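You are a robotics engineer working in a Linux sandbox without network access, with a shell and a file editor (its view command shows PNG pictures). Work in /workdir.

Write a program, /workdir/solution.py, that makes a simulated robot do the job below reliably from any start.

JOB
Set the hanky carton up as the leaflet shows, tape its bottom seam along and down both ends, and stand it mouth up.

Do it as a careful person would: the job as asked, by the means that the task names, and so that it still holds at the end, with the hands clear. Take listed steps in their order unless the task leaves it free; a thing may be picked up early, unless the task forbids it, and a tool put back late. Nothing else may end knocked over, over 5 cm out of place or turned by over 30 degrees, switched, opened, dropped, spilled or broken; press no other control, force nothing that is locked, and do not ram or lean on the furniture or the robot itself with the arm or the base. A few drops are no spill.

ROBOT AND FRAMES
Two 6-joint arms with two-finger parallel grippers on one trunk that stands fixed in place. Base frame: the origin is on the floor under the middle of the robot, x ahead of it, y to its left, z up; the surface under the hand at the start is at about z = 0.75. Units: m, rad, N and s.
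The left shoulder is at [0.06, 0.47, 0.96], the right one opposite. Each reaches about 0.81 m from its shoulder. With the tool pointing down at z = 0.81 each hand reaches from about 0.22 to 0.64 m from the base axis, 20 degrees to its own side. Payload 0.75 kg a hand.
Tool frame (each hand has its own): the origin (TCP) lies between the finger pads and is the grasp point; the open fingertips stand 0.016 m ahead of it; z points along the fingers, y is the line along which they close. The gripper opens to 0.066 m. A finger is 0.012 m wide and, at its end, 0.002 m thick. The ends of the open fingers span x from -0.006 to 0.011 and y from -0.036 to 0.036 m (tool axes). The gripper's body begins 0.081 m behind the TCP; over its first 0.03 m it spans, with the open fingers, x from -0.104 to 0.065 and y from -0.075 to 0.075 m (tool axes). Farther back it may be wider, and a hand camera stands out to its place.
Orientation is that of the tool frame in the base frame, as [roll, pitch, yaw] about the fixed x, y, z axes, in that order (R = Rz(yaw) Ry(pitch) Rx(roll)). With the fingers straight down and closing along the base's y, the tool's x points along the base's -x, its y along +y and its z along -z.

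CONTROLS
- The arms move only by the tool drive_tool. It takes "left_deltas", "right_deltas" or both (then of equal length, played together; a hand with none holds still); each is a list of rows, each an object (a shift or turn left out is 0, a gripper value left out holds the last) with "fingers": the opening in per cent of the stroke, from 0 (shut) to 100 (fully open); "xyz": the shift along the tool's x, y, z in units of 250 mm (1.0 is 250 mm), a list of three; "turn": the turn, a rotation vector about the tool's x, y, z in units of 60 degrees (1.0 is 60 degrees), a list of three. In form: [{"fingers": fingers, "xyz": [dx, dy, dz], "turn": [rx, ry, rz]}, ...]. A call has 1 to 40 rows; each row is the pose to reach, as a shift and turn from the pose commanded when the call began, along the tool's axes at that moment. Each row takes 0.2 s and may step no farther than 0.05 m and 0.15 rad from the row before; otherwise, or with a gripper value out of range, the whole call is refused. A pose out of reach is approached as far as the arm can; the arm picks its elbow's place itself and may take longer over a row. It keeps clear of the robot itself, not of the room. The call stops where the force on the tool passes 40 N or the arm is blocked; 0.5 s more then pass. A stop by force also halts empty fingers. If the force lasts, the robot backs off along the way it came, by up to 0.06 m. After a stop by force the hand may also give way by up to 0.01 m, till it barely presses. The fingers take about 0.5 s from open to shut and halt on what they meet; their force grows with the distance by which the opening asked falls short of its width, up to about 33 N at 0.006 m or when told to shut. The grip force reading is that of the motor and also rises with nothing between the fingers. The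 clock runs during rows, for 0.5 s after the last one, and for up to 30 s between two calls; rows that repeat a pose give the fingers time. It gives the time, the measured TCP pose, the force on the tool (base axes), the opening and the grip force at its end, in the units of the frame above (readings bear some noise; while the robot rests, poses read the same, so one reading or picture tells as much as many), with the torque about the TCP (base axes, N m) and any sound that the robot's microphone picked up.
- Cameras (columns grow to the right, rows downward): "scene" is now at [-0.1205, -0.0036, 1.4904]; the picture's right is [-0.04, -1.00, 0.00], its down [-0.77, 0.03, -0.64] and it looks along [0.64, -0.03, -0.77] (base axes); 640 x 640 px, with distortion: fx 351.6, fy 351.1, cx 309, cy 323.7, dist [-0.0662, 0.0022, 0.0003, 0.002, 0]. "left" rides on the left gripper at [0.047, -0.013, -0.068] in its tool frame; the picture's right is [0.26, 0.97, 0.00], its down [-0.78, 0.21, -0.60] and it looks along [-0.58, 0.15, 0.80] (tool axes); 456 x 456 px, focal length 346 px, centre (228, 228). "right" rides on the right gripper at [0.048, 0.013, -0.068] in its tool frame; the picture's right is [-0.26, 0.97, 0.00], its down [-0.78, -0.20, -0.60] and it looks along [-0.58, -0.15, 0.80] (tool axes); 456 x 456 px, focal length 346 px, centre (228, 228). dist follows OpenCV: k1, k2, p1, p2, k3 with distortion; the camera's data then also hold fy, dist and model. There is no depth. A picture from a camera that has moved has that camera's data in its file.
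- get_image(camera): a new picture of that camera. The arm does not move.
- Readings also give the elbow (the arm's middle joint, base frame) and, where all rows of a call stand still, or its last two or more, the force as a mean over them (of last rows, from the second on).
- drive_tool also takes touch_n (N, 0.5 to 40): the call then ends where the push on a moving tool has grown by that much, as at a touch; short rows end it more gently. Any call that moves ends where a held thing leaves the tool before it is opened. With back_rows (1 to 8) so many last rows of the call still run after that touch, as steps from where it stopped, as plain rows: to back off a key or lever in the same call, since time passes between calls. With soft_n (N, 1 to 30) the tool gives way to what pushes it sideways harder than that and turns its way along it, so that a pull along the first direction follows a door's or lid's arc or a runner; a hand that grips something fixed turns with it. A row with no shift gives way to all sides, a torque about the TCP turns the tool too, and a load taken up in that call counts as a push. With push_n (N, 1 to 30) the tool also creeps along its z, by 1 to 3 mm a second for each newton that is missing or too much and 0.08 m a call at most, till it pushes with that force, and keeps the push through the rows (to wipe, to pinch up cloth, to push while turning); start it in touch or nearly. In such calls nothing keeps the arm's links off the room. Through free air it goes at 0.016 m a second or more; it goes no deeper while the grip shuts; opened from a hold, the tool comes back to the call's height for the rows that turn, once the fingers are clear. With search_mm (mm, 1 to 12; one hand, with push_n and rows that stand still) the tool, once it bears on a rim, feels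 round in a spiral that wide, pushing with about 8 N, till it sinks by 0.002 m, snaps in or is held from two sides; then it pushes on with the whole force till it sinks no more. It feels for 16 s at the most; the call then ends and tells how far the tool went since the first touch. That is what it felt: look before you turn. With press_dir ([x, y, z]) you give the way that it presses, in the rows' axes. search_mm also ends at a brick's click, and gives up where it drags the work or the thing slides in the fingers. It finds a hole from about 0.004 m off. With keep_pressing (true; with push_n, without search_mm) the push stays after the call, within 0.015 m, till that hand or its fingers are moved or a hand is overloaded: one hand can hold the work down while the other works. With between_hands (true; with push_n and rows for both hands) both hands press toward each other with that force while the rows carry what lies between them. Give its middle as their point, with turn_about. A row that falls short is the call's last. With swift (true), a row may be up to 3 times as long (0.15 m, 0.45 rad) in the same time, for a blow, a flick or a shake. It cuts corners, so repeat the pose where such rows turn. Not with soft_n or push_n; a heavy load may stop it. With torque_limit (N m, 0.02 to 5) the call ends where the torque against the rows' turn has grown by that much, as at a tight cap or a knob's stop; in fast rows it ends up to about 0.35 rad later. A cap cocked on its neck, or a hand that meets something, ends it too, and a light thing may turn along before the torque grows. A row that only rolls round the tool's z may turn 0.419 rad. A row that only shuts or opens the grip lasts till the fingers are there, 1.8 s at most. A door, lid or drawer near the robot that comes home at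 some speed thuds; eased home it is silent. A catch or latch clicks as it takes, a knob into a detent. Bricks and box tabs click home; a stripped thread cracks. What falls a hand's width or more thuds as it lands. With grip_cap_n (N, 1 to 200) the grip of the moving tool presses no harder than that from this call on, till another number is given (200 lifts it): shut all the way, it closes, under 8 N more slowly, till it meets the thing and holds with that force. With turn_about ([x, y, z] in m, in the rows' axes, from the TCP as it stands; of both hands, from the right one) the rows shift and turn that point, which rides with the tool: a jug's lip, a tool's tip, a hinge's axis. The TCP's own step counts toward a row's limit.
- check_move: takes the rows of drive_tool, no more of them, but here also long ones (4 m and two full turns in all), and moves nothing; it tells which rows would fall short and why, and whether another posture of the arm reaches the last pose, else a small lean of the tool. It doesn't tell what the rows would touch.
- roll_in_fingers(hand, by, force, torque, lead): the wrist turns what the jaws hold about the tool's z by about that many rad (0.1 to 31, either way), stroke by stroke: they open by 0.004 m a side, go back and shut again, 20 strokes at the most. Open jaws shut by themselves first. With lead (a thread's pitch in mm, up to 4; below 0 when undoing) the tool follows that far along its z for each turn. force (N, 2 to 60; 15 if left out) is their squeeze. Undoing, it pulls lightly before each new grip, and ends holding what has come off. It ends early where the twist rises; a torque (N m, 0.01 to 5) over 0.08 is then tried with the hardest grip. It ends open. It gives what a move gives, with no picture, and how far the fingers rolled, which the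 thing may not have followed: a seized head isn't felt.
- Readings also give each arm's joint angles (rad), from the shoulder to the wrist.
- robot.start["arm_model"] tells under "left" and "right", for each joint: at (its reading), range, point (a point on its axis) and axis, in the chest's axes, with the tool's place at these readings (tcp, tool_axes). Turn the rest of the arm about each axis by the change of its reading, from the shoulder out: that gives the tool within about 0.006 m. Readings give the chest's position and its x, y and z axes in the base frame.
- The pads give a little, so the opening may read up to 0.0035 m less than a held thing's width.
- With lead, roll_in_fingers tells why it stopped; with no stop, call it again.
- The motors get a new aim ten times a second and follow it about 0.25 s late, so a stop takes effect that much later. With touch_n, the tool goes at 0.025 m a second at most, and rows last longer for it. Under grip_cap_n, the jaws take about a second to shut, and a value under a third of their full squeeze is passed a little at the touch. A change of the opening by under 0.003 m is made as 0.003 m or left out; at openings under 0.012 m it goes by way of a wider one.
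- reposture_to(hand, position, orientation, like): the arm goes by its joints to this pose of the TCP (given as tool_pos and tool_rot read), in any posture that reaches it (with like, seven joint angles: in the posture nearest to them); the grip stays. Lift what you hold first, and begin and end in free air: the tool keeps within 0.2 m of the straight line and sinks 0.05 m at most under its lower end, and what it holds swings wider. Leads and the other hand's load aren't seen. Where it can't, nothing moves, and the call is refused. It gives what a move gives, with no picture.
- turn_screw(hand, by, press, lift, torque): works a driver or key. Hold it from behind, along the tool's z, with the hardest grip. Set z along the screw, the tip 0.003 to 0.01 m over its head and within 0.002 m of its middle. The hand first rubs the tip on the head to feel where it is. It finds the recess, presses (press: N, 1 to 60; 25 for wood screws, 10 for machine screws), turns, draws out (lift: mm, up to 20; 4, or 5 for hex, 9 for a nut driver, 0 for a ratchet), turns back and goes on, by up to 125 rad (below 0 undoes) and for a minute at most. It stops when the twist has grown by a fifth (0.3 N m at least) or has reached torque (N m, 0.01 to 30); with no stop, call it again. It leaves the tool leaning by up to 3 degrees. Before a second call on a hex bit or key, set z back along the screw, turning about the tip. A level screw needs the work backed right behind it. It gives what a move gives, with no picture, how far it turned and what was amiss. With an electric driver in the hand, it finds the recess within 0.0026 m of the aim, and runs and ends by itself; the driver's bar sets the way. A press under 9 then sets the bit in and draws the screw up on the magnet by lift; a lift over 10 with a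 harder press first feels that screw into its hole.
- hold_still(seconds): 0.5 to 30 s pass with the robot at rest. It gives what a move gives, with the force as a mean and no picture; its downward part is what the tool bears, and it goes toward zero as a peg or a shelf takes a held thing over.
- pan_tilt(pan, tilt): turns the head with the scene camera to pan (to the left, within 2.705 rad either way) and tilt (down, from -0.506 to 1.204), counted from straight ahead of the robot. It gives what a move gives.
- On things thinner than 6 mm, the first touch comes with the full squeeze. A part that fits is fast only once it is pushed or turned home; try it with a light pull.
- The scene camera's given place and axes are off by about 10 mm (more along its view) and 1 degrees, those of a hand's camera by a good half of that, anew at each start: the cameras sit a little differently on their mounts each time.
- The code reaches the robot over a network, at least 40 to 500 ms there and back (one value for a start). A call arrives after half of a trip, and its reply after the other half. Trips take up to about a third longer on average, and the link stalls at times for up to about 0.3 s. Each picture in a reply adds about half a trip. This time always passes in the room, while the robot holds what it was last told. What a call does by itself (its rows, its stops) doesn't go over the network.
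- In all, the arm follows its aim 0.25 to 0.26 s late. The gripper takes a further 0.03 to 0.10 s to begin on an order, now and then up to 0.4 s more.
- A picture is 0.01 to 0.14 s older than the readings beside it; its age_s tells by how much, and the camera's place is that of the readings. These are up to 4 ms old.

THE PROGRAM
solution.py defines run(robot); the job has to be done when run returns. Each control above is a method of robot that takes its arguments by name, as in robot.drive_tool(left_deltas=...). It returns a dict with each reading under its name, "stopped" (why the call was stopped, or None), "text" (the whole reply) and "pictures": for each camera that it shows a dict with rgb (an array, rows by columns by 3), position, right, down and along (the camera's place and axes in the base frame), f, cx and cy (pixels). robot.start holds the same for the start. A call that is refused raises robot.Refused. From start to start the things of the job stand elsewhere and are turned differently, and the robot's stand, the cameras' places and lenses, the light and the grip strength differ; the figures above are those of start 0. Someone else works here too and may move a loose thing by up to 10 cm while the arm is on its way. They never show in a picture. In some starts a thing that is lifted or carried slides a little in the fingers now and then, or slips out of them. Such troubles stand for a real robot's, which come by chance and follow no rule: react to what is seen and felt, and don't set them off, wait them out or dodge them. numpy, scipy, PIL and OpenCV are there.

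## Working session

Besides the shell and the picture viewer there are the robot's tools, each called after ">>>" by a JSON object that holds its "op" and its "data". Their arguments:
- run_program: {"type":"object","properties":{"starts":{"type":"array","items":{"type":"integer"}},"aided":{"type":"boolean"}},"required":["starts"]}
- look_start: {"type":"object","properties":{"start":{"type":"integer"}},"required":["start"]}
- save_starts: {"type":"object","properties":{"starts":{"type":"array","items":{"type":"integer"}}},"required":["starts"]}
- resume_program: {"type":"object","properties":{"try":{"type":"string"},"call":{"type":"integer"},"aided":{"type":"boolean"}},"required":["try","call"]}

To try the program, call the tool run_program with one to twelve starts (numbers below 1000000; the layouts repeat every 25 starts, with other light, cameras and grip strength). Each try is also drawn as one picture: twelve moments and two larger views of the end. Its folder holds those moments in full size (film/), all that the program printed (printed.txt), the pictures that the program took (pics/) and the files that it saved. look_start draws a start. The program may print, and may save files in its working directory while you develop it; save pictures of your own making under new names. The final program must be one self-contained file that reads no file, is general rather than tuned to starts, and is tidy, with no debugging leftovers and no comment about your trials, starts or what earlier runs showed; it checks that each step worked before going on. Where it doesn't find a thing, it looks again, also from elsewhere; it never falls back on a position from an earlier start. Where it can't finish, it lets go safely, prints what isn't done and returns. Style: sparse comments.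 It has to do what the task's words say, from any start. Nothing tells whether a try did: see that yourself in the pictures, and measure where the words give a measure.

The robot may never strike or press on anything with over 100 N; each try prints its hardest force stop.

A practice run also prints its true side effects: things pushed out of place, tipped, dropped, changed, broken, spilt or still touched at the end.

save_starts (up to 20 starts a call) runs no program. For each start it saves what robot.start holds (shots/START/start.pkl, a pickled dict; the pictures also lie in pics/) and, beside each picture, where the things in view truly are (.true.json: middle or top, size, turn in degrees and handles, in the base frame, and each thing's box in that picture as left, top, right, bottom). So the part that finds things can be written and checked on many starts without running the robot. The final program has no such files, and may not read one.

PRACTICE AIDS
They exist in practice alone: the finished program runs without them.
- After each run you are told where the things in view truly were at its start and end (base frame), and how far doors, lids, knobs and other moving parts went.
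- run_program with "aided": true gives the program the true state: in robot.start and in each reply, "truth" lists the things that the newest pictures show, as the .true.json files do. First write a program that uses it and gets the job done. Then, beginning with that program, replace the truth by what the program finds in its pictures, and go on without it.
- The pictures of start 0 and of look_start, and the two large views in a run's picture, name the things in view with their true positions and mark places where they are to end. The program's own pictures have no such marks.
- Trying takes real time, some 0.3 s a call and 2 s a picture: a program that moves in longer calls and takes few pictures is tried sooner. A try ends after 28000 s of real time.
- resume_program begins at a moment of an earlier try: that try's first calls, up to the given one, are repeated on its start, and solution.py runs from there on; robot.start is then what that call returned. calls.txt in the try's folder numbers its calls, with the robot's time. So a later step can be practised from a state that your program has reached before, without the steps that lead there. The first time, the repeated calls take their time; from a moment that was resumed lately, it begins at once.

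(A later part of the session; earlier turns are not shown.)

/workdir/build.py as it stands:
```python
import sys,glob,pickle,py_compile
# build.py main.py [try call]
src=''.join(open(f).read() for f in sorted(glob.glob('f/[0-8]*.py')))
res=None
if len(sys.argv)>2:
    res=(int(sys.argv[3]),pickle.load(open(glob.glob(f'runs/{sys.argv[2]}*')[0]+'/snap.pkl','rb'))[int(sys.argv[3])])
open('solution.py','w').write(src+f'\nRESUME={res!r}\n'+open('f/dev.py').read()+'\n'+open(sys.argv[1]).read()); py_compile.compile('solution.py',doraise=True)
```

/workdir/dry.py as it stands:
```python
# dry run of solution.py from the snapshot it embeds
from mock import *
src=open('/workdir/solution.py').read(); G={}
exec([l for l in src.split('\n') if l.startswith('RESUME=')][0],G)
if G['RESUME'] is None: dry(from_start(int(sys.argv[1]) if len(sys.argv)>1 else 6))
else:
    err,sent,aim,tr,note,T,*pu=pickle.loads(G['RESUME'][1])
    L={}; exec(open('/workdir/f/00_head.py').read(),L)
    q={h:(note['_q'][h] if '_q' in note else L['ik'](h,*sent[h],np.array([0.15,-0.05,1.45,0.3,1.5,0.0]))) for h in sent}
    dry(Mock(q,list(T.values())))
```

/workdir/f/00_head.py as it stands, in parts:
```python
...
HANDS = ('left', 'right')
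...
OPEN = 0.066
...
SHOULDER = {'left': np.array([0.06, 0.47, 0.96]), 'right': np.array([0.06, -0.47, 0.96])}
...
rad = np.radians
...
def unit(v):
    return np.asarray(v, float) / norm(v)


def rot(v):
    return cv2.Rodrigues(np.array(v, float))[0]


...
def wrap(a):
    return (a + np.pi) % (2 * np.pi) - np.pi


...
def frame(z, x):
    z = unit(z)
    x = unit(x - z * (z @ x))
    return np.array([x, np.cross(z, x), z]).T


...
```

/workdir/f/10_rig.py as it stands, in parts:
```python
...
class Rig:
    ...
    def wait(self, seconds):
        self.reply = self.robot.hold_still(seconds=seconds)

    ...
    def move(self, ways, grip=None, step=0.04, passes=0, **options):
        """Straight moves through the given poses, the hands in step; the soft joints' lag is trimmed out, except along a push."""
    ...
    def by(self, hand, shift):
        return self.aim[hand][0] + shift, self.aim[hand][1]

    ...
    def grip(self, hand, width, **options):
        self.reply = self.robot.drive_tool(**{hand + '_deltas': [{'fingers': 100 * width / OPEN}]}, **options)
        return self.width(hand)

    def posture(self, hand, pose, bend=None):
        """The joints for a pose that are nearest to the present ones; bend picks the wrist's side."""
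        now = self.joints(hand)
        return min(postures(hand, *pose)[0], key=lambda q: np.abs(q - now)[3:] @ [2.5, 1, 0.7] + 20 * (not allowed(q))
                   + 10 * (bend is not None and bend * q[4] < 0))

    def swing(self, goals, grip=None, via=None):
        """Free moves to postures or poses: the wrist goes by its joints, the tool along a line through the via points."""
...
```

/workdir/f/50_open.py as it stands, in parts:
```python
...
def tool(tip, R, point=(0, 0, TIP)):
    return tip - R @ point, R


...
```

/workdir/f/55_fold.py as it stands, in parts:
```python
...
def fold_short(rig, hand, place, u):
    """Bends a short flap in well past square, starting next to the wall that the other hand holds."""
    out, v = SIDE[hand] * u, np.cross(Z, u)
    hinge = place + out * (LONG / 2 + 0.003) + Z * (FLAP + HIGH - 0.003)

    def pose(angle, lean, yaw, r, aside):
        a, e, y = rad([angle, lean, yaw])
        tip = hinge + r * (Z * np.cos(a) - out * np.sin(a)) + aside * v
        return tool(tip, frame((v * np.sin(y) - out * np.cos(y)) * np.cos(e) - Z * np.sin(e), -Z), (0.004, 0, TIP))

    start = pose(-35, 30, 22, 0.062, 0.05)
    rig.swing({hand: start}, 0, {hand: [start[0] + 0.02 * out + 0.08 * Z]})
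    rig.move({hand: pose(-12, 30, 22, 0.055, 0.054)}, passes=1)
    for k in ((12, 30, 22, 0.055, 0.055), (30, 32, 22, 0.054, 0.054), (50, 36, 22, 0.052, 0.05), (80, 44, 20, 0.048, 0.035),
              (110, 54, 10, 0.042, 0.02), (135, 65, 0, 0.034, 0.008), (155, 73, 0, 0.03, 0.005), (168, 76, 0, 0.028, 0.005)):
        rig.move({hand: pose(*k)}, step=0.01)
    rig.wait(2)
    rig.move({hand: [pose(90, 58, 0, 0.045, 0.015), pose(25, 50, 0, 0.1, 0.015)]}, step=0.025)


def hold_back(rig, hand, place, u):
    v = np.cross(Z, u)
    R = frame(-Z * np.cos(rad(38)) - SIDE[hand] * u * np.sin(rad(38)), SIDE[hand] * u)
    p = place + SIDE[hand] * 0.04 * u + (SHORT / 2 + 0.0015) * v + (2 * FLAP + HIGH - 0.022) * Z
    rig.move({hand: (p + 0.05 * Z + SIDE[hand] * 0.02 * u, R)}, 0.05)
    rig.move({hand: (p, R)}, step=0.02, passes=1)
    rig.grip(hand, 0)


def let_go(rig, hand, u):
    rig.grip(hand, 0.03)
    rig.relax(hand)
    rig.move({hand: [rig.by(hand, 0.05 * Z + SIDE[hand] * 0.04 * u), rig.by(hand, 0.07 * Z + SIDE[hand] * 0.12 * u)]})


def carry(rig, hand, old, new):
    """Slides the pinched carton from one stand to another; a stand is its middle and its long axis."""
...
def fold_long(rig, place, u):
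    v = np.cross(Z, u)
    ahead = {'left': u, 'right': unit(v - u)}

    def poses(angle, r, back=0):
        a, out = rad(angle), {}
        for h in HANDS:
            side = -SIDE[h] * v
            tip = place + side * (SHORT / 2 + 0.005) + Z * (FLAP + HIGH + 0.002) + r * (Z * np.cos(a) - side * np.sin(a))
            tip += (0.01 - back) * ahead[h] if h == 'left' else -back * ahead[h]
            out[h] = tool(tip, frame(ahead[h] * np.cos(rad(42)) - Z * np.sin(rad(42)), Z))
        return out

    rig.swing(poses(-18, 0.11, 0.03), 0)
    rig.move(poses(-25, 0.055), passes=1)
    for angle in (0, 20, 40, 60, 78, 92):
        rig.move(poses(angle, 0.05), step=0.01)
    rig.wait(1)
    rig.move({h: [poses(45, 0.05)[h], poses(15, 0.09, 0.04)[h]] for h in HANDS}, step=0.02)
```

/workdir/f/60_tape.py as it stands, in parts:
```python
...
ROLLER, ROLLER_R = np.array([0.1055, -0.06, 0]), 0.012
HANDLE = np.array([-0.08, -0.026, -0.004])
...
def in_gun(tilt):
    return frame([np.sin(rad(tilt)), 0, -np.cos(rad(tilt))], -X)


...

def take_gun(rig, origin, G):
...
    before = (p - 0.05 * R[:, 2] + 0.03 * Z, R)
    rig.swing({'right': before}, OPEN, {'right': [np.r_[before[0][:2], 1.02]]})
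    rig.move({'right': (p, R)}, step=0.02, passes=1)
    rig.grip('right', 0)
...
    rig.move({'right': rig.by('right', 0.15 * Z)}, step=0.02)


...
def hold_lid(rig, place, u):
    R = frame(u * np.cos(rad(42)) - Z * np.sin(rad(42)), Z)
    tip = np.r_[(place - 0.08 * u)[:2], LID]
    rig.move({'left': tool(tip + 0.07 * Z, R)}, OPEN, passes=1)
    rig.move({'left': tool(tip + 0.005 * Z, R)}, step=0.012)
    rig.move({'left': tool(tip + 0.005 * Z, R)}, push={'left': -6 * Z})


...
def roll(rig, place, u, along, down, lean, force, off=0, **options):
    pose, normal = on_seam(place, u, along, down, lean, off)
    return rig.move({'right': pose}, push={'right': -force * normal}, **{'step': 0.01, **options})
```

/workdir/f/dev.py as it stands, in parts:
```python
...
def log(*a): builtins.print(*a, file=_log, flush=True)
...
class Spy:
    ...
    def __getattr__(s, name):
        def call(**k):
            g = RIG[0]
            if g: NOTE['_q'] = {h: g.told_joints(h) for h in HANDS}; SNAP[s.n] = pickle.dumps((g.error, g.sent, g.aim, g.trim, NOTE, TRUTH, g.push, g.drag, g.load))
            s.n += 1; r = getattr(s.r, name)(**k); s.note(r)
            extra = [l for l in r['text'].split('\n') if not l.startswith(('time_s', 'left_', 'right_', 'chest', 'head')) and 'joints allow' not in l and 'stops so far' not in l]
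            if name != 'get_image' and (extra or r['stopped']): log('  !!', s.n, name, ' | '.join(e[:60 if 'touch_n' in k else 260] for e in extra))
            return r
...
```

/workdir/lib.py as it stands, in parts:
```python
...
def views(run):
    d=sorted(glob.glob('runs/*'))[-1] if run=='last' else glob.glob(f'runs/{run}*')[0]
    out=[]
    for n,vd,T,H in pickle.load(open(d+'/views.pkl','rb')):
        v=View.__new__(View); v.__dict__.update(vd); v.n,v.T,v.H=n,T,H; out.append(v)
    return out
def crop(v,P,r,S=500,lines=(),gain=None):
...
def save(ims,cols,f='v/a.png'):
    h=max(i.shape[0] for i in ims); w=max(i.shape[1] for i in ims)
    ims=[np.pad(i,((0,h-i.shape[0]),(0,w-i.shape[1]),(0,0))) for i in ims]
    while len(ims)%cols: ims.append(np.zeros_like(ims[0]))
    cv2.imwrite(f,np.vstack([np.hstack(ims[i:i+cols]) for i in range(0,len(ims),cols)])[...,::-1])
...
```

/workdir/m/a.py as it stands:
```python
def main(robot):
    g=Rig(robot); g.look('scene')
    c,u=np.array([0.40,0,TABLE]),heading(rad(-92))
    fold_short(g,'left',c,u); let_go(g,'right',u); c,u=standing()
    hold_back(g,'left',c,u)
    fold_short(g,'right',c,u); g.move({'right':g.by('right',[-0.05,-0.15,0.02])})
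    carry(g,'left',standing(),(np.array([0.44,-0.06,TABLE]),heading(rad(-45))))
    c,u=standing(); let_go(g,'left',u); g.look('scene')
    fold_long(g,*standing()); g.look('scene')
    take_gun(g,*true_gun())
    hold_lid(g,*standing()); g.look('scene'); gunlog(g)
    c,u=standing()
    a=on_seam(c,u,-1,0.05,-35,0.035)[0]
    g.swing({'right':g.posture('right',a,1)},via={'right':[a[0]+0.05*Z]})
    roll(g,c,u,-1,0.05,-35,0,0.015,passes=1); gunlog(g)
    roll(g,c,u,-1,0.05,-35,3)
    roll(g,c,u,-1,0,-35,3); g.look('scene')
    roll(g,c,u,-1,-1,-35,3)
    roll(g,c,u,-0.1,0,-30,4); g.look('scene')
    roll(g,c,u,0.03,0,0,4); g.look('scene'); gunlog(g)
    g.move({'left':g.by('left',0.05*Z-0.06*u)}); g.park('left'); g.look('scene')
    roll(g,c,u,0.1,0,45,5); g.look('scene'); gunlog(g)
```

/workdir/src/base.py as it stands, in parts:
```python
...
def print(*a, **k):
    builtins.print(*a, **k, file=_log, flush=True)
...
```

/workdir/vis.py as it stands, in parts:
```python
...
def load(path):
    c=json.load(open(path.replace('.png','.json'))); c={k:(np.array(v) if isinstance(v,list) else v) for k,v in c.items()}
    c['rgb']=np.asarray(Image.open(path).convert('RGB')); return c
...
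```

>>> {"op": "resume_program", "data": {"try": "025_start6", "call": 60, "aided": true}}

```text
start 6: the program crashed; ended at 184 s after 58 calls; force stops 0; side effects: hanky carton back bottom is still touched; picture: runs/029_start6/film.png
truly, at the start (base frame, m): hanky carton middle [0.466, 0.077, 0.751], turned -97.0 degrees; hanky carton left bottom flap middle [0.384, 0.123, 0.757], turned to 0.0 degrees (shut 90.0, open 0.0); hanky carton back bottom flap middle [0.359, -0.05, 0.76], turned to 0.0 degrees (shut 90.0, open 0.0); hanky carton front bottom flap middle [0.377, 0.089, 0.751], turned to 0.0 degrees (shut 90.0, open 0.0); hanky carton left wall middle [0.471, 0.112, 0.757], turned to 2.0 degrees (shut 90.0, open 0.0); hanky carton back wall middle [0.449, -0.062, 0.76], turned to 178.0 degrees (shut 90.0, open 0.0); hanky carton left top flap middle [0.557, 0.101, 0.757], turned to 0.0 degrees (shut 90.0, open 0.0); hanky carton back top flap middle [0.538, -0.073, 0.76], turned to 0.0 degrees (shut 90.0, open 0.0); blue tape gun middle [0.466, -0.352, 0.779], turned 8.0 degrees; marker pen middle [0.605, 0.375, 0.759], turned 7.0 degrees; new tape roll middle [0.605, 0.465, 0.774], turned -90.0 degrees
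truly, at the end (base frame, m): hanky carton middle [0.408, -0.154, 0.875], turned -23.0 degrees; hanky carton back bottom flap middle [0.465, -0.034, 0.964], turned to 17.7 degrees (shut 90.0, open 0.0); hanky carton back wall middle [0.469, -0.024, 0.875], turned to 92.6 degrees (shut 90.0, open 0.0); hanky carton right bottom flap middle [0.505, -0.115, 0.928], turned to 87.9 degrees (shut 90.0, open 0.0); hanky carton left bottom flap middle [0.372, -0.063, 0.932], turned to 81.2 degrees (shut 90.0, open 0.0); hanky carton front bottom flap middle [0.409, -0.153, 0.966], turned to 1.4 degrees (shut 90.0, open 0.0); hanky carton left wall middle [0.34, -0.048, 0.875], turned to 87.4 degrees (shut 90.0, open 0.0); hanky carton right wall middle [0.537, -0.13, 0.875], turned to 87.4 degrees (shut 90.0, open 0.0); blue tape gun middle [0.514, -0.345, 0.779], turned -14.0 degrees; hanky carton left top flap middle [0.34, -0.048, 0.788], turned to -0.0 degrees (shut 90.0, open 0.0); hanky carton right top flap middle [0.537, -0.13, 0.788], turned to 0.1 degrees (shut 90.0, open 0.0); hanky carton front top flap middle [0.409, -0.153, 0.785], turned to 1.8 degrees (shut 90.0, open 0.0); carton leaflet middle [0.796, 0.104, 0.883], turned -73.0 degrees; flat cup carton first short base flap middle [0.814, -0.371, 0.786], turned to 0.1 degrees (shut 90.0, open 0.0); used tissue carton first short base flap middle [0.842, -0.357, 0.818], turned to -8.8 degrees (shut 90.0, open 0.0); flat biscuit carton first short base flap middle [0.83, -0.37, 0.792], turned to 0.1 degrees (shut 90.0, open 0.0)
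truly, parts that move: hanky carton left bottom flap turns from 90 (shut) to 0 (open) degrees: 0 at the start, 0 to 139.8 on the way, 81.2 at the end; hanky carton back bottom flap turns from 90 (shut) to 0 (open) degrees: 0 at the start, -1.1 to 38.8 on the way, 17.7 at the end; hanky carton front bottom flap turns from 90 (shut) to 0 (open) degrees: 0 at the start, -2 to 6.8 on the way, 1.4 at the end; hanky carton left wall turns from 90 (shut) to 0 (open) degrees: 2 at the start, 2 to 92.8 on the way, 87.4 at the end; hanky carton back wall turns from 90 (shut) to 0 (open) degrees: 178 at the start, 87.2 to 178 on the way, 92.6 at the end; hanky carton left top flap turns from 90 (shut) to 0 (open) degrees: 0 at the start, 0 to 0 on the way, -0 at the end; hanky carton back top flap turns from 90 (shut) to 0 (open) degrees: 0 at the start, -2.3 to 12.5 on the way, -1.1 at the end; hanky carton right bottom flap turns from 90 (shut) to 0 (open) degrees: -0 at the start, -0 to 151.5 on the way, 87.9 at the end
Traceback (most recent call last):
  File "solution.py", line 657, in run
    try: main(robot)
         ~~~~^^^^^^^
  File "solution.py", line 675, in main
    g.swing({'right':g.posture('right',a,1)},via={'right':[a[0]+0.05*Z]})
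    ~~~~~~~^^^^^^^^^^^^^^^^^^^^^^^^^^^^^^^^^^^^^^^^^^^^^^^^^^^^^^^^^^^^^^
  File "solution.py", line 627, in w
    r = f(g, *a, **k); state(g, hands(a), tag); return r
  File "solution.py", line 383, in swing
    raise Trouble('an arm met something on its way')
<run_path>.Trouble: an arm met something on its way
```

```bash
cd /workdir; ./L | cut -c1-190 | head -70; python3 - <<'E'
from lib import *
vs=views('last')
save([crop(v,[0.44,-0.12,0.9],120,480) for v in vs[1:]],3)
E
```

```text
/workdir/runs/029_start6
62 103s sw l[450 152 990] e[-1 -1 0] F[1 -0 1] w0 W=86  [328 7 875] -92/89
64 105s m l[454 129 992] e[0 0 -1] F[-3 2 -0] W=86  [328 8 875] -92/90
65 106s m l[458 110 992] e[4 5 0] F[-3 3 1] W=86 lB=5 [329 7 875] -92/90
66 108s m l[461 97 986] e[8 7 1] F[-3 5 0] W=86 lB=15 [333 2 876] -92/90
67 109s m l[456 82 978] e[8 5 5] F[-2 5 5] W=86 lB=36 [333 2 876] -92/90
68 110s m l[444 72 958] e[10 4 9] F[1 3 7] W=87 lB=74 bT=-2 fT=5 [326 2 875] -91/90
69 111s m l[410 67 927] e[-11 -7 -1] F[-4 1 2] W=88 lB=120 fT=3 [321 2 875] -90/90
70 112s m l[409 81 926] e[-2 -6 7] F[-3 -0 5] W=86 lB=133 [322 10 875] -92/90
71 113s m l[409 89 926] e[1 -7 10] F[-1 -4 9] W=86 lB=138 [321 20 875] -94/90
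72 114s m l[412 97 925] e[3 -5 9] F[2 -5 9] W=86 lB=139 fT=3 [318 34 875] -98/90
73 117s wait W=86 lB=140 fT=3 [318 35 875] -98/90
74 119s m l[417 74 1029] e[-0 2 -3] F[0 0 -3] W=87 lB=81 bT=2 [323 9 882] -93/93
75 120s g r[469 -32 980] e[-1 1 -2] F[-1 -1 -0] w30 W=87 lB=81 [319 10 875] -93/90
76 122s m r[466 -151 1050] e[1 0 0] F[5 2 1] W=87 lB=81 [319 10 875] -93/90
77 123s m l[465 56 1028] e[1 1 0] F[-4 4 -0] W=87 lB=81 [319 10 875] -93/90
78 124s m l[463 36 980] e[0 1 2] F[1 -1 2] W=87 lB=81 [319 10 875] -93/90
79 125s g l[463 35 979] e[0 -0 1] F[-1 1 4] w2 W=87 lB=81 [316 10 875] -93/90
80 127s sw r[427 -159 991] e[-0 -1 2] F[0 0 1] w0 W=87 lB=81 [316 10 875] -93/90
81 128s m r[431 -134 993] e[-1 -0 1] F[-2 -2 -2] W=87 lB=81 [316 10 875] -93/90
82 129s m r[440 -116 994] e[5 -5 1] F[-4 -4 0] W=87 lB=81 rB=12 [316 10 876] -93/90
83 130s m r[438 -99 987] e[4 -4 2] F[-2 -6 1] W=87 lB=81 rB=29 [316 10 876] -93/90
84 131s m r[440 -86 978] e[8 -4 5] F[-1 -5 3] W=87 lB=81 rB=48 [316 10 875] -93/90
85 132s m r[422 -74 952] e[4 -2 3] F[-0 -4 3] W=89 lB=81 rB=82 [314 6 875] -94/90
86 134s m r[398 -71 930] e[-7 6 2] F[-2 -1 2] W=91 lB=81 rB=112 [314 1 875] -94/90
87 135s m r[395 -88 924] e[2 0 5] F[-4 -3 4] W=93 lB=81 rB=135 [314 -3 875] -93/90
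88 136s m r[396 -97 921] e[6 0 4] F[-0 -1 3] W=93 lB=81 rB=149 [313 -9 875] -92/90
89 137s m r[397 -104 921] e[7 -1 5] F[2 0 5] W=93 lB=81 rB=151 bT=-2 [310 -19 876] -90/90
90 140s wait W=93 lB=81 rB=152 bT=-2 [310 -20 876] -89/90
91 142s m r[399 -75 1032] e[-2 0 -0] F[1 1 -2] W=87 lB=81 rB=88 bT=3 [313 4 880] -92/91
92 144s m r[349 -225 1057] e[-2 0 5] F[4 1 1] W=87 lB=81 rB=88 bT=3 [313 4 879] -92/91
94 147s m l[464 23 979] e[0 -2 1] F[3 -4 8] W=87 lB=81 rB=88 [383 -101 876] -45/90
95 148s g l[464 24 978] e[0 -1 0] F[1 -2 1] w30 W=87 lB=81 rB=88 [384 -101 875] -45/90
96 150s m l[379 109 1050] e[-0 0 2] F[3 -3 1] W=87 lB=81 rB=88 [384 -101 875] -45/90
98 157s sw l[495 46 1045] e[1 2 -2] F[-4 4 -2] w0 r[362 -175 1049] e[0 0 2] F[-2 -2 -0] w0 W=87 lB=81 rB=88 [384 -101 875] -45/90
  !! 99 drive_tool left hand out of reach, approached as far as the arm can: row 1 (row 1: joint 6 at its end (1 is at the shoulder); short by 0.031 m and 0.017 rad)
99 157s m l[495 46 1046] e[0 0 0] F[-3 3 -0] r[365 -155 1021] e[0 0 0] F[-0 1 0] W=87 lB=81 rB=88 [384 -101 875] -45/90
  !! 100 drive_tool left hand out of reach, approached as far as the arm can: row 3 (row 3: joint 6 at its end (1 is at the shoulder); short by 0.009 m and 0.017 rad)
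100 159s m l[498 34 1032] e[0 0 0] F[-3 3 0] r[374 -142 1007] e[0 0 0] F[-3 -1 -1] W=87 lB=81 rB=88 [384 -101 875] -45/90
  !! 101 drive_tool left hand out of reach, approached as far as the arm can: row 2 (row 2: joint 6 at its end (1 is at the shoulder); short by 0.01 m and 0.017 rad)
101 160s m l[496 28 1024] e[0 0 0] F[-4 3 -1] r[383 -130 1002] e[0 0 0] F[-2 -1 -0] W=87 lB=81 rB=88 [384 -101 875] -45/90
  !! 102 drive_tool left hand out of reach, approached as far as the arm can: row 2 (row 2: joint 6 at its end (1 is at the shoulder); short by 0.01 m and 0.017 rad)
102 161s m l[494 20 1017] e[0 0 0] F[-3 2 0] r[393 -121 998] e[0 0 0] F[-3 -1 0] W=87 lB=81 rB=88 [390 -94 876] -45/90
  !! 103 drive_tool left hand out of reach, approached as far as the arm can: row 2 (row 2: joint 6 at its end (1 is at the shoulder); short by 0.011 m and 0.017 rad)
103 162s m l[496 16 1014] e[0 0 0] F[0 1 4] r[401 -112 991] e[0 0 0] F[-4 -4 1] W=88 bB=4 fB=4 lB=81 rB=88 [396 -88 875] -46/90
  !! 104 drive_tool left hand out of reach, approached as far as the arm can: row 2 (row 2: joint 6 at its end (1 is at the shoulder); short by 0.012 m and 0.017 rad)
104 163s m l[497 14 1013] e[0 0 0] F[-0 3 10] r[407 -102 982] e[0 0 0] F[-5 -4 2] W=88 bB=11 fB=7 lB=81 rB=88 bT=6 [402 -81 876] -48/90
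  !! 105 drive_tool left hand out of reach, approached as far as the arm can: row 2 (row 2: joint 6 at its end (1 is at the shoulder); short by 0.011 m and 0.017 rad)
105 164s m l[491 5 1002] e[0 0 0] F[0 1 10] r[412 -96 975] e[0 0 0] F[-4 -3 2] W=88 bB=32 fB=4 lB=81 rB=88 bT=12 [408 -74 876] -49/91
106 166s wait W=88 bB=33 fB=4 lB=81 rB=88 bT=12 [408 -74 876] -49/91
  !! 107 drive_tool left hand out of reach, approached as far as the arm can: row 1 (row 1: joint 6 at its end (1 is at the shoulder); short by 0.01 m and 0.035 rad)
107 167s m l[490 4 997] e[0 0 0] F[-1 2 11] r[413 -94 977] e[0 0 0] F[-4 -2 -2] W=87 bB=39 lB=82 rB=88 bT=12 [410 -71 878] -49/92
109 172s sw r[402 -372 851] e[-1 5 1] F[-2 -0 0] w66 W=87 bB=18 lB=81 rB=88 [427 -123 875] -28/90
111 174s m r[428 -372 778] e[4 3 3] F[-0 1 1] W=87 bB=18 lB=81 rB=88 [427 -123 875] -28/90
112 175s g r[428 -373 778] e[4 2 3] F[0 0 1] w22 W=87 bB=18 lB=81 rB=88 [427 -123 875] -28/90
113 178s m r[427 -373 932] e[3 2 7] F[1 -1 -7] W=87 bB=18 lB=81 rB=88 [427 -123 875] -28/90
  !! 114 drive_tool left hand out of reach, approached as far as the arm can: row 1 (row 1: joint 6 at its end (1 is at the shoulder); short by 0.027 m and 0.105 rad)
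114 179s m l[483 3 976] e[0 0 0] F[-0 -0 0] W=87 bB=17 lB=81 rB=88 [409 -153 875] -23/90
  !! 115 drive_tool left hand out of reach, approached as far as the arm can: row 1 (row 1: joint 6 at its end (1 is at the shoulder); short by 0.012 m and 0.052 rad)
115 180s m l[482 4 972] e[0 0 0] F[5 -2 1] W=87 bB=18 lB=81 rB=88 [408 -154 875] -23/90
  !! 116 drive_tool left hand out of reach, approached as far as the arm can: row 1 (row 1: joint 6 at its end (1 is at the shoulder); short by 0.025 m and 0.105 rad)
116 181s m l[481 5 971] e[0 0 0] F[3 -2 2] W=87 bB=18 lB=81 rB=88 [408 -154 875] -23/90
   gun: centre off [-2 4 -5] handle off [-1 3 1] 8 []
  !! 118 drive_tool heard: thud | stopped in row 8 (right hand): the held thing left the tool; the commanded pose is now the measured one
Traceback (most recent call last):
  File "solution.py", line 657, in run
```

View /workdir/v/a.png

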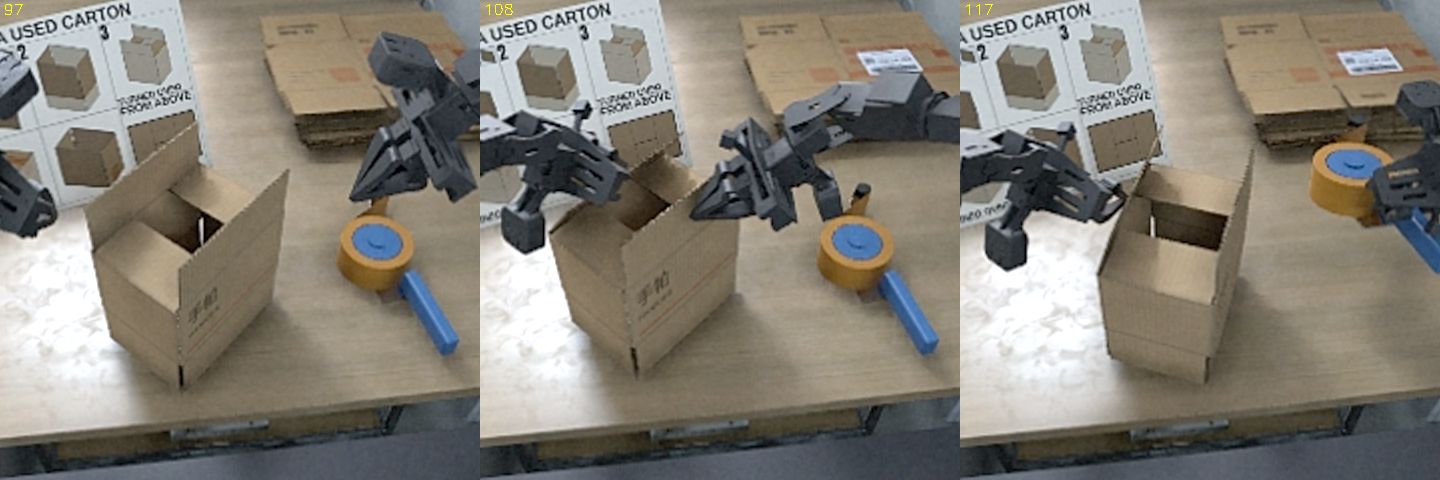

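```bash
cd /workdir; ls runs/029*/film; tail -5 runs/029*/calls.txt | cut -c1-200; python3 - <<'E'
from lib import *
rec=pickle.load(open('runs/029_start6/rec.pkl','rb'))
for n,r,s,h in rec[-7:]:
    print(n,r['time_s'],r['right_tool_pos'],r['right_tool_rot'],r['right_width'],r['right_gripper_force'],r['right_joint angles'])
fs=sorted(glob.glob('runs/029_start6/film/*'))[-3:]
save([(255*(cv2.resize(cv2.imread(f)[150:420,200:560,::-1],None,fx=1.5,fy=1.5,interpolation=cv2.INTER_CUBIC)/160).clip(0,1)**0.7).astype(np.uint8) for f in fs],3)
E
```

```text
00_99s.png
01_100s.png
02_111s.png
03_119s.png
04_127s.png
05_134s.png
06_150s.png
07_150s.png
08_159s.png
09_167s.png
10_181s.png
11_184s.png
114 178.9 s drive_tool
115 179.7 s drive_tool
116 180.6 s drive_tool
117 180.7 s get_image
118 183.6 s drive_tool
110 173.1 [0.425, -0.364, 0.7783] [3.074, 0.443, -3.084] 0.0656 0.1 [0.302, 0.332, 0.0, 2.325, -0.773, 0.052, 0.991]
111 174.0 [0.4265, -0.3678, 0.7785] [3.087, 0.447, -3.061] 0.0656 0.1 [0.291, 0.333, 0.0, 2.325, -0.836, 0.052, 1.026]
113 177.5 [0.4274, -0.3693, 0.9327] [3.086, 0.468, -3.077] 0.0219 31.1 [0.293, -0.087, 0.0, 2.196, -0.089, 0.569, 0.278]
114 178.9 [0.4275, -0.3692, 0.9332] [3.086, 0.468, -3.077] 0.0219 31.3 [0.293, -0.089, 0.0, 2.194, -0.089, 0.571, 0.278]
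115 179.7 [0.4278, -0.369, 0.9337] [3.086, 0.469, -3.077] 0.0219 31.2 [0.293, -0.089, 0.0, 2.194, -0.089, 0.571, 0.278]
116 180.6 [0.428, -0.3689, 0.934] [3.086, 0.469, -3.077] 0.0219 31.0 [0.293, -0.089, 0.0, 2.192, -0.089, 0.571, 0.278]
118 183.6 [0.527, -0.3079, 0.9884] [2.622, 0.059, 2.323] 0.0 21.6 [0.257, 0.182, 0.0, 1.67, 0.265, 0.82, 0.925]
```

View /workdir/v/a.png

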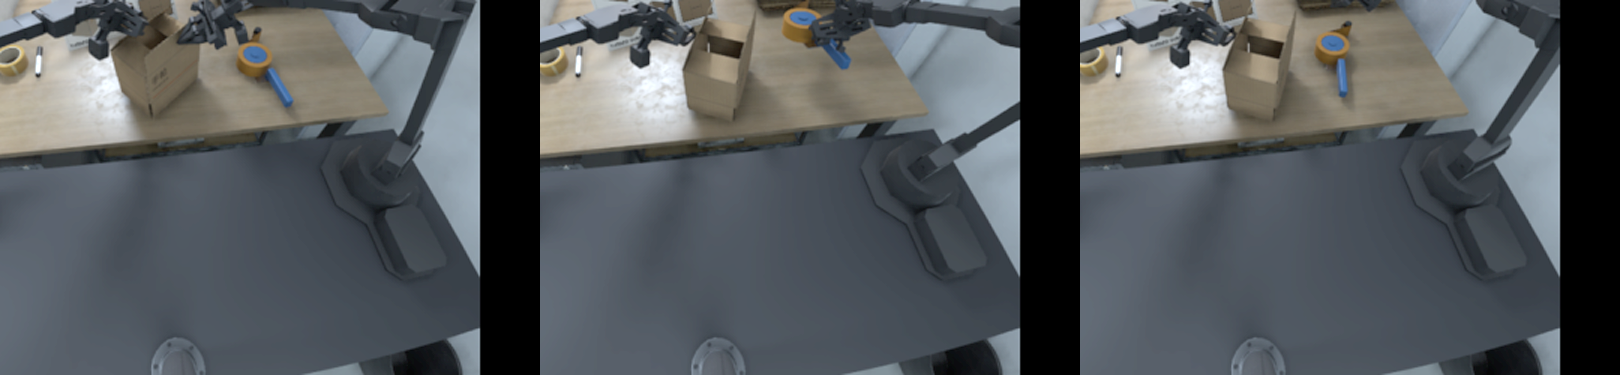

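```bash
cd /workdir; python3 - <<'E'
s=open('f/55_fold.py').read()
s=s.replace("ahead = {'left': u, 'right': unit(v - u)}","ahead = {'left': unit(u - 0.4 * v), 'right': unit(v - u)}")
s=s.replace("""            tip += (0.01 - back) * ahead[h] if h == 'left' else -back * ahead[h]
            out[h] = tool(tip, frame(ahead[h] * np.cos(rad(42)) - Z * np.sin(rad(42)), Z))""","""            out[h] = tool(tip - back * ahead[h], frame(ahead[h] * np.cos(rad(50)) - Z * np.sin(rad(50)), -Z))""")
s=s.replace("""    rig.move({hand: (p, R)}, step=0.02, passes=1)
    rig.grip(hand, 0)


def let_go(rig, hand, u):
""","""    rig.move({hand: (p, R)}, step=0.02, passes=1)
    rig.grip(hand, 0)


def bear_down(rig, hand, force):
    rig.move({hand: rig.aim[hand]}, push={hand: -force * Z})


def let_go(rig, hand, u):
    bear_down(rig, hand, 0)
""")
s=s.replace("""    for k in ((12, 30, 22, 0.055, 0.055),""","""    bear_down(rig, HANDS[hand == 'left'], 7)
    for k in ((12, 30, 22, 0.055, 0.055),""")
s=s.replace("(168, 76, 0, 0.028, 0.005)","(163, 76, 0, 0.03, 0.005)").replace("    rig.wait(2)\n    rig.move({hand: [pose(90","    rig.wait(1)\n    rig.move({hand: [pose(90")
open('f/55_fold.py','w').write(s)
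s=open('f/60_tape.py').read()
s=s.replace("R = frame(u * np.cos(rad(42)) - Z * np.sin(rad(42)), Z)","R = frame(u * np.cos(rad(42)) - Z * np.sin(rad(42)), -Z)")
open('f/60_tape.py','w').write(s)
s=open('f/dev.py').read()
s=s.replace("if name != 'get_image' and (extra or r['stopped']): log(","if 'out of reach' in r['text'] and not NOTE.get('far'): log('  !!', s.n, extra); raise SystemError('reach')\n            if name != 'get_image' and (extra or r['stopped']): log(")
s=s.replace("""    try: main(robot)
""","""    try: main(robot)
    except (SystemError, Trouble) as e: log('ENDED', repr(e))
""")
open('f/dev.py','w').write(s)
E
sed -i 's/    carry(g,.left.,standing(),(np.array(\[0.44,-0.06,TABLE\]),heading(rad(-45))))/    new=(np.array([0.44,-0.06,TABLE]),heading(rad(-45))); carry(g,"left",standing(),new)\n    if DRY: globals()["standing"]=lambda: new/' m/a.py; echo "DRY = '/tmp/dry' in __import__('os').getcwd()" >> f/dev.py
python3 build.py m/a.py 025 60 && V=1 python3 dry.py | tail -n +34 | awk 'NR%2==0 || /\[.[0-9]+:/' | cut -c1-130
```

```text
call 35 left p=[0.463 0.03  0.975] q=[0.82 0.45 1.35 0.05 0.69 0.06] margin=57 [] 
call 37 left p=[0.466 0.031 0.978] q=[0.82 0.46 1.33 0.02 0.72 0.09] margin=94 [] 
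call 39 left p=[0.375 0.115 1.054] q=[ 0.84 -0.01  1.74  0.02  0.76  0.11] margin=105 [] 
call 40 right p=[ 0.37  -0.173  1.056] q=[ 0.5  -0.03  1.78  0.7   1.09 -1.27] margin=180 [] 
call 41 right p=[ 0.374 -0.136  0.997] q=[ 0.58  0.1   1.82  0.76  0.92 -1.33] margin=188 [] 
call 42 right p=[ 0.372 -0.137  0.998] q=[ 0.58  0.09  1.83  0.75  0.91 -1.32] margin=191 [] 
call 43 right p=[ 0.391 -0.119  0.999] q=[ 0.59  0.17  1.72  0.73  0.93 -1.28] margin=167 [] 
call 44 right p=[ 0.402 -0.107  0.995] q=[ 0.6   0.23  1.66  0.73  0.93 -1.27] margin=155 [] 
call 45 right p=[ 0.413 -0.096  0.986] q=[ 0.61  0.28  1.61  0.73  0.92 -1.27] margin=145 [] 
call 46 right p=[ 0.42  -0.088  0.974] q=[ 0.61  0.33  1.58  0.74  0.9  -1.29] margin=140 [] 
call 47 right p=[ 0.423 -0.086  0.956] q=[ 0.61  0.36  1.59  0.76  0.88 -1.31] margin=141 [] 
call 48 right p=[ 0.422 -0.086  0.942] q=[ 0.61  0.38  1.61  0.77  0.85 -1.34] margin=144 [] 
call 49 right p=[ 0.405 -0.146  1.045] q=[ 0.51  0.12  1.64  0.7   1.07 -1.26] margin=144 [] 
call 51 right p=[ 0.431 -0.366  0.78 ] q=[ 0.29  0.34  2.31 -0.76  0.05  0.95] margin=308 [] 
call 53 right p=[ 0.42  -0.371  0.775] q=[ 0.29  0.33  2.34 -0.8   0.06  0.99] margin=316 [] 
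call 55 left p=[0.381 0.02  1.014] q=[ 1.    0.22  1.64 -0.31  0.51  0.52] margin=102 [] 
call 57 left p=[0.385 0.022 0.937] q=[ 1.01  0.33  1.75 -0.55  0.34  0.77] margin=155 [] 
call 59 right p=[ 0.653 -0.26   1.034] q=[0.09 0.59 1.21 1.26 0.96 2.28] margin=66 [] 
call 61 right p=[ 0.637 -0.246  1.01 ] q=[0.12 0.56 1.32 1.27 0.91 2.24] margin=92 [] 
call 63 right p=[ 0.617 -0.223  1.094] q=[0.17 0.44 1.25 1.2  0.94 2.42] margin=83 [] 
call 65 right p=[ 0.603 -0.218  1.091] q=[0.21 0.37 1.34 1.1  0.84 2.37] margin=89 [] 
call 66 right p=[ 0.444 -0.059  1.149] q=[ 0.83  0.09  1.52 -0.07  0.44  3.26] margin=99 ['20:q5=3.11', '21:q5=3.18'] ['22:q5=3.26
call 67 left p=[0.34  0.064 0.999] q=[ 1.05  0.06  1.92 -0.48  0.43  0.73] margin=187 [] 
call 69 right p=[0.293 0.095 1.097] q=[ 1.44  0.49  1.17 -1.19  1.03  3.8 ] margin=70 ['0:q5=3.35', '1:q5=3.43'] ['21:q5=3.80']
```

```bash
cd /workdir; python3 - <<'E'
s=open('f/60_tape.py').read()
s=s.replace("-np.cos(rad(tilt))], -X)","-np.cos(rad(tilt))], X)")
s=s.replace("""    p, R = origin + G @ HANDLE, G @ in_gun(25)
    before = (p - 0.05 * R[:, 2] + 0.03 * Z, R)
    rig.swing({'right': before}, OPEN, {'right': [np.r_[before[0][:2], 1.02]]})
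    rig.move({'right': (p, R)}, step=0.02, passes=1)
    rig.grip('right', 0)
    held = in_gun(30).T
    rig.load['right'] = (3.0, held @ -HANDLE, held @ (ROLLER - HANDLE))
    rig.move({'right': rig.by('right', 0.15 * Z)}, step=0.02)
""","""    p, R = handle_pose(origin, G, 25)
    high = (p + 0.16 * Z, R)
    rig.swing({'right': rig.posture('right', high, 1)}, OPEN, {'right': [np.r_[high[0][:2], 1.03]]})
    rig.move({'right': (p + 0.04 * Z, R)})
    rig.move({'right': (p, R)}, step=0.02, passes=1)
    rig.grip('right', 0)
    held = in_gun(30).T
    rig.load['right'] = (3.0, held @ -HANDLE, held @ (ROLLER - HANDLE))
    rig.move({'right': high}, step=0.02)
""")
s=s.replace("def take_gun(","""def handle_pose(origin, G, tilt):
    \"\"\"The hand on the lying gun, turned a little if the wrist would come to the end of its roll.\"\"\"
    p = origin + G @ HANDLE
    out = p - SHOULDER['right']
    skew = wrap(np.arctan2(G[1, 0], G[0, 0]) - np.arctan2(out[1], out[0]))
    return p, rot(Z * np.copysign(max(rad(9) - abs(skew), 0), skew)) @ G @ in_gun(tilt)


def take_gun(""")
open('f/60_tape.py','w').write(s)
s=open('m/a.py').read()
s=s.replace("via={'right':[a[0]+0.05*Z]})","via={'right':[np.r_[g.aim['right'][0][:2],1.08],np.r_[a[0][:2],1.11]]})")
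open('m/a.py','w').write(s)
E
python3 build.py m/a.py 025 60 && V=1 python3 dry.py | tail -n 22 | cut -c1-130
```

```text
call 49 right p=[ 0.405 -0.146  1.045] q=[ 0.51  0.12  1.64  0.7   1.07 -1.26] margin=144 [] 
call 50 right p=[ 0.428 -0.369  0.936] q=[ 0.3  -0.09  2.17 -0.12  0.61 -2.82] margin=160 [] 
call 51 right p=[ 0.427 -0.368  0.817] q=[ 0.31  0.21  2.32 -0.37  0.19 -2.54] margin=289 [] 
call 52 right p=[ 0.423 -0.367  0.776] q=[ 0.31  0.34  2.33 -0.91  0.07 -1.99] margin=312 [] 
call 53 right p=[ 0.423 -0.37   0.776] q=[ 0.3   0.33  2.33 -0.95  0.08 -1.96] margin=313 [] 
call 54 right p=[ 0.423 -0.37   0.776] q=[ 0.3   0.33  2.33 -0.95  0.08 -1.96] margin=313 [] 
call 55 right p=[ 0.435 -0.367  0.959] q=[ 0.3  -0.13  2.15 -0.11  0.61 -2.81] margin=266 [] 
call 56 left p=[0.381 0.02  1.014] q=[ 1.    0.22  1.64 -0.31  0.51  0.52] margin=102 [] 
call 57 left p=[0.384 0.018 0.996] q=[ 1.    0.26  1.63 -0.32  0.52  0.53] margin=149 [] 
call 58 left p=[0.385 0.022 0.937] q=[ 1.01  0.33  1.75 -0.55  0.34  0.77] margin=155 [] 
call 59 left p=[0.384 0.029 0.92 ] q=[ 1.    0.35  1.76 -0.55  0.36  0.78] margin=176 [] 
call 60 right p=[ 0.653 -0.26   1.034] q=[ 0.09  0.59  1.21  1.26  0.96 -0.86] margin=58 [] 
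call 61 right p=[ 0.638 -0.245  1.049] q=[ 0.12  0.52  1.29  1.29  0.91 -0.89] margin=80 [] 
call 62 right p=[ 0.637 -0.246  1.01 ] q=[ 0.12  0.56  1.32  1.27  0.91 -0.9 ] margin=92 [] 
call 63 right p=[ 0.618 -0.223  1.033] q=[ 0.17  0.49  1.37  1.3   0.89 -0.89] margin=97 [] 
call 64 right p=[ 0.617 -0.223  1.094] q=[ 0.17  0.44  1.25  1.2   0.94 -0.72] margin=83 [] 
call 65 right p=[ 0.618 -0.226  1.084] q=[ 0.17  0.44  1.28  1.17  0.91 -0.75] margin=87 [] 
call 66 right p=[ 0.603 -0.218  1.091] q=[ 0.21  0.37  1.34  1.1   0.84 -0.77] margin=89 [] 
call 67 right p=[ 0.444 -0.059  1.149] q=[ 0.83  0.09  1.52 -0.07  0.44  0.11] margin=99 [] 
call 68 left p=[0.34  0.064 0.999] q=[ 1.05  0.06  1.92 -0.48  0.43  0.73] margin=187 [] 
call 69 left p=[0.43  0.352 1.13 ] q=[ 0.1  -0.04  1.45  0.4   1.54 -0.03] margin=115 [] 
call 70 right p=[0.293 0.095 1.097] q=[ 1.44  0.49  1.17 -1.19  1.03  0.66] margin=70 [] 
```

>>> {"op": "resume_program", "data": {"try": "025_start6", "call": 60, "aided": true}}

```text
start 6: the program ran to its end; ended at 210 s after 77 calls; force stops 0; side effects: none; picture: runs/030_start6/film.png
truly, at the start (base frame, m): hanky carton middle [0.466, 0.077, 0.751], turned -97.0 degrees; hanky carton left bottom flap middle [0.384, 0.123, 0.757], turned to 0.0 degrees (shut 90.0, open 0.0); hanky carton back bottom flap middle [0.359, -0.05, 0.76], turned to 0.0 degrees (shut 90.0, open 0.0); hanky carton front bottom flap middle [0.377, 0.089, 0.751], turned to 0.0 degrees (shut 90.0, open 0.0); hanky carton left wall middle [0.471, 0.112, 0.757], turned to 2.0 degrees (shut 90.0, open 0.0); hanky carton back wall middle [0.449, -0.062, 0.76], turned to 178.0 degrees (shut 90.0, open 0.0); hanky carton left top flap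 middle [0.557, 0.101, 0.757], turned to 0.0 degrees (shut 90.0, open 0.0); hanky carton back top flap middle [0.538, -0.073, 0.76], turned to 0.0 degrees (shut 90.0, open 0.0); blue tape gun middle [0.466, -0.352, 0.779], turned 8.0 degrees; marker pen middle [0.605, 0.375, 0.759], turned 7.0 degrees; new tape roll middle [0.605, 0.465, 0.774], turned -90.0 degrees
truly, at the end (base frame, m): hanky carton middle [0.342, -0.096, 0.875], turned -40.0 degrees; hanky carton left bottom flap middle [0.334, 0.003, 0.928], turned to 87.5 degrees (shut 90.0, open 0.0); hanky carton left wall middle [0.307, 0.026, 0.875], turned to 88.9 degrees (shut 90.0, open 0.0); hanky carton front bottom flap middle [0.359, -0.076, 0.954], turned to 47.9 degrees (shut 90.0, open 0.0); hanky carton back bottom flap middle [0.419, -0.008, 0.953], turned to 48.4 degrees (shut 90.0, open 0.0); hanky carton back wall middle [0.436, 0.011, 0.874], turned to 91.1 degrees (shut 90.0, open 0.0); hanky carton right bottom flap middle [0.444, -0.088, 0.928], turned to 87.6 degrees (shut 90.0, open 0.0); hanky carton front top flap middle [0.342, -0.096, 0.785], turned to 1.4 degrees (shut 90.0, open 0.0); marker pen middle [0.605, 0.375, 0.759], turned 7.0 degrees; new tape roll middle [0.605, 0.465, 0.774], turned -90.0 degrees
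truly, parts that move: hanky carton left bottom flap turns from 90 (shut) to 0 (open) degrees: 0 at the start, 0 to 146.2 on the way, 87.5 at the end; hanky carton back bottom flap turns from 90 (shut) to 0 (open) degrees: 0 at the start, -4.2 to 90.3 on the way, 48.4 at the end; hanky carton front bottom flap turns from 90 (shut) to 0 (open) degrees: 0 at the start, -8.2 to 90.3 on the way, 47.9 at the end; hanky carton left wall turns from 90 (shut) to 0 (open) degrees: 2 at the start, 2 to 92.5 on the way, 88.9 at the end; hanky carton back wall turns from 90 (shut) to 0 (open) degrees: 178 at the start, 87.5 to 178 on the way, 91.1 at the end; hanky carton left top flap turns from 90 (shut) to 0 (open) degrees: 0 at the start, 0 to 1.3 on the way, 0.7 at the end; hanky carton back top flap turns from 90 (shut) to 0 (open) degrees: 0 at the start, -25.1 to 0 on the way, -12.4 at the end; hanky carton right bottom flap turns from 90 (shut) to 0 (open) degrees: -0 at the start, -0 to 156 on the way, 87.6 at the end
```

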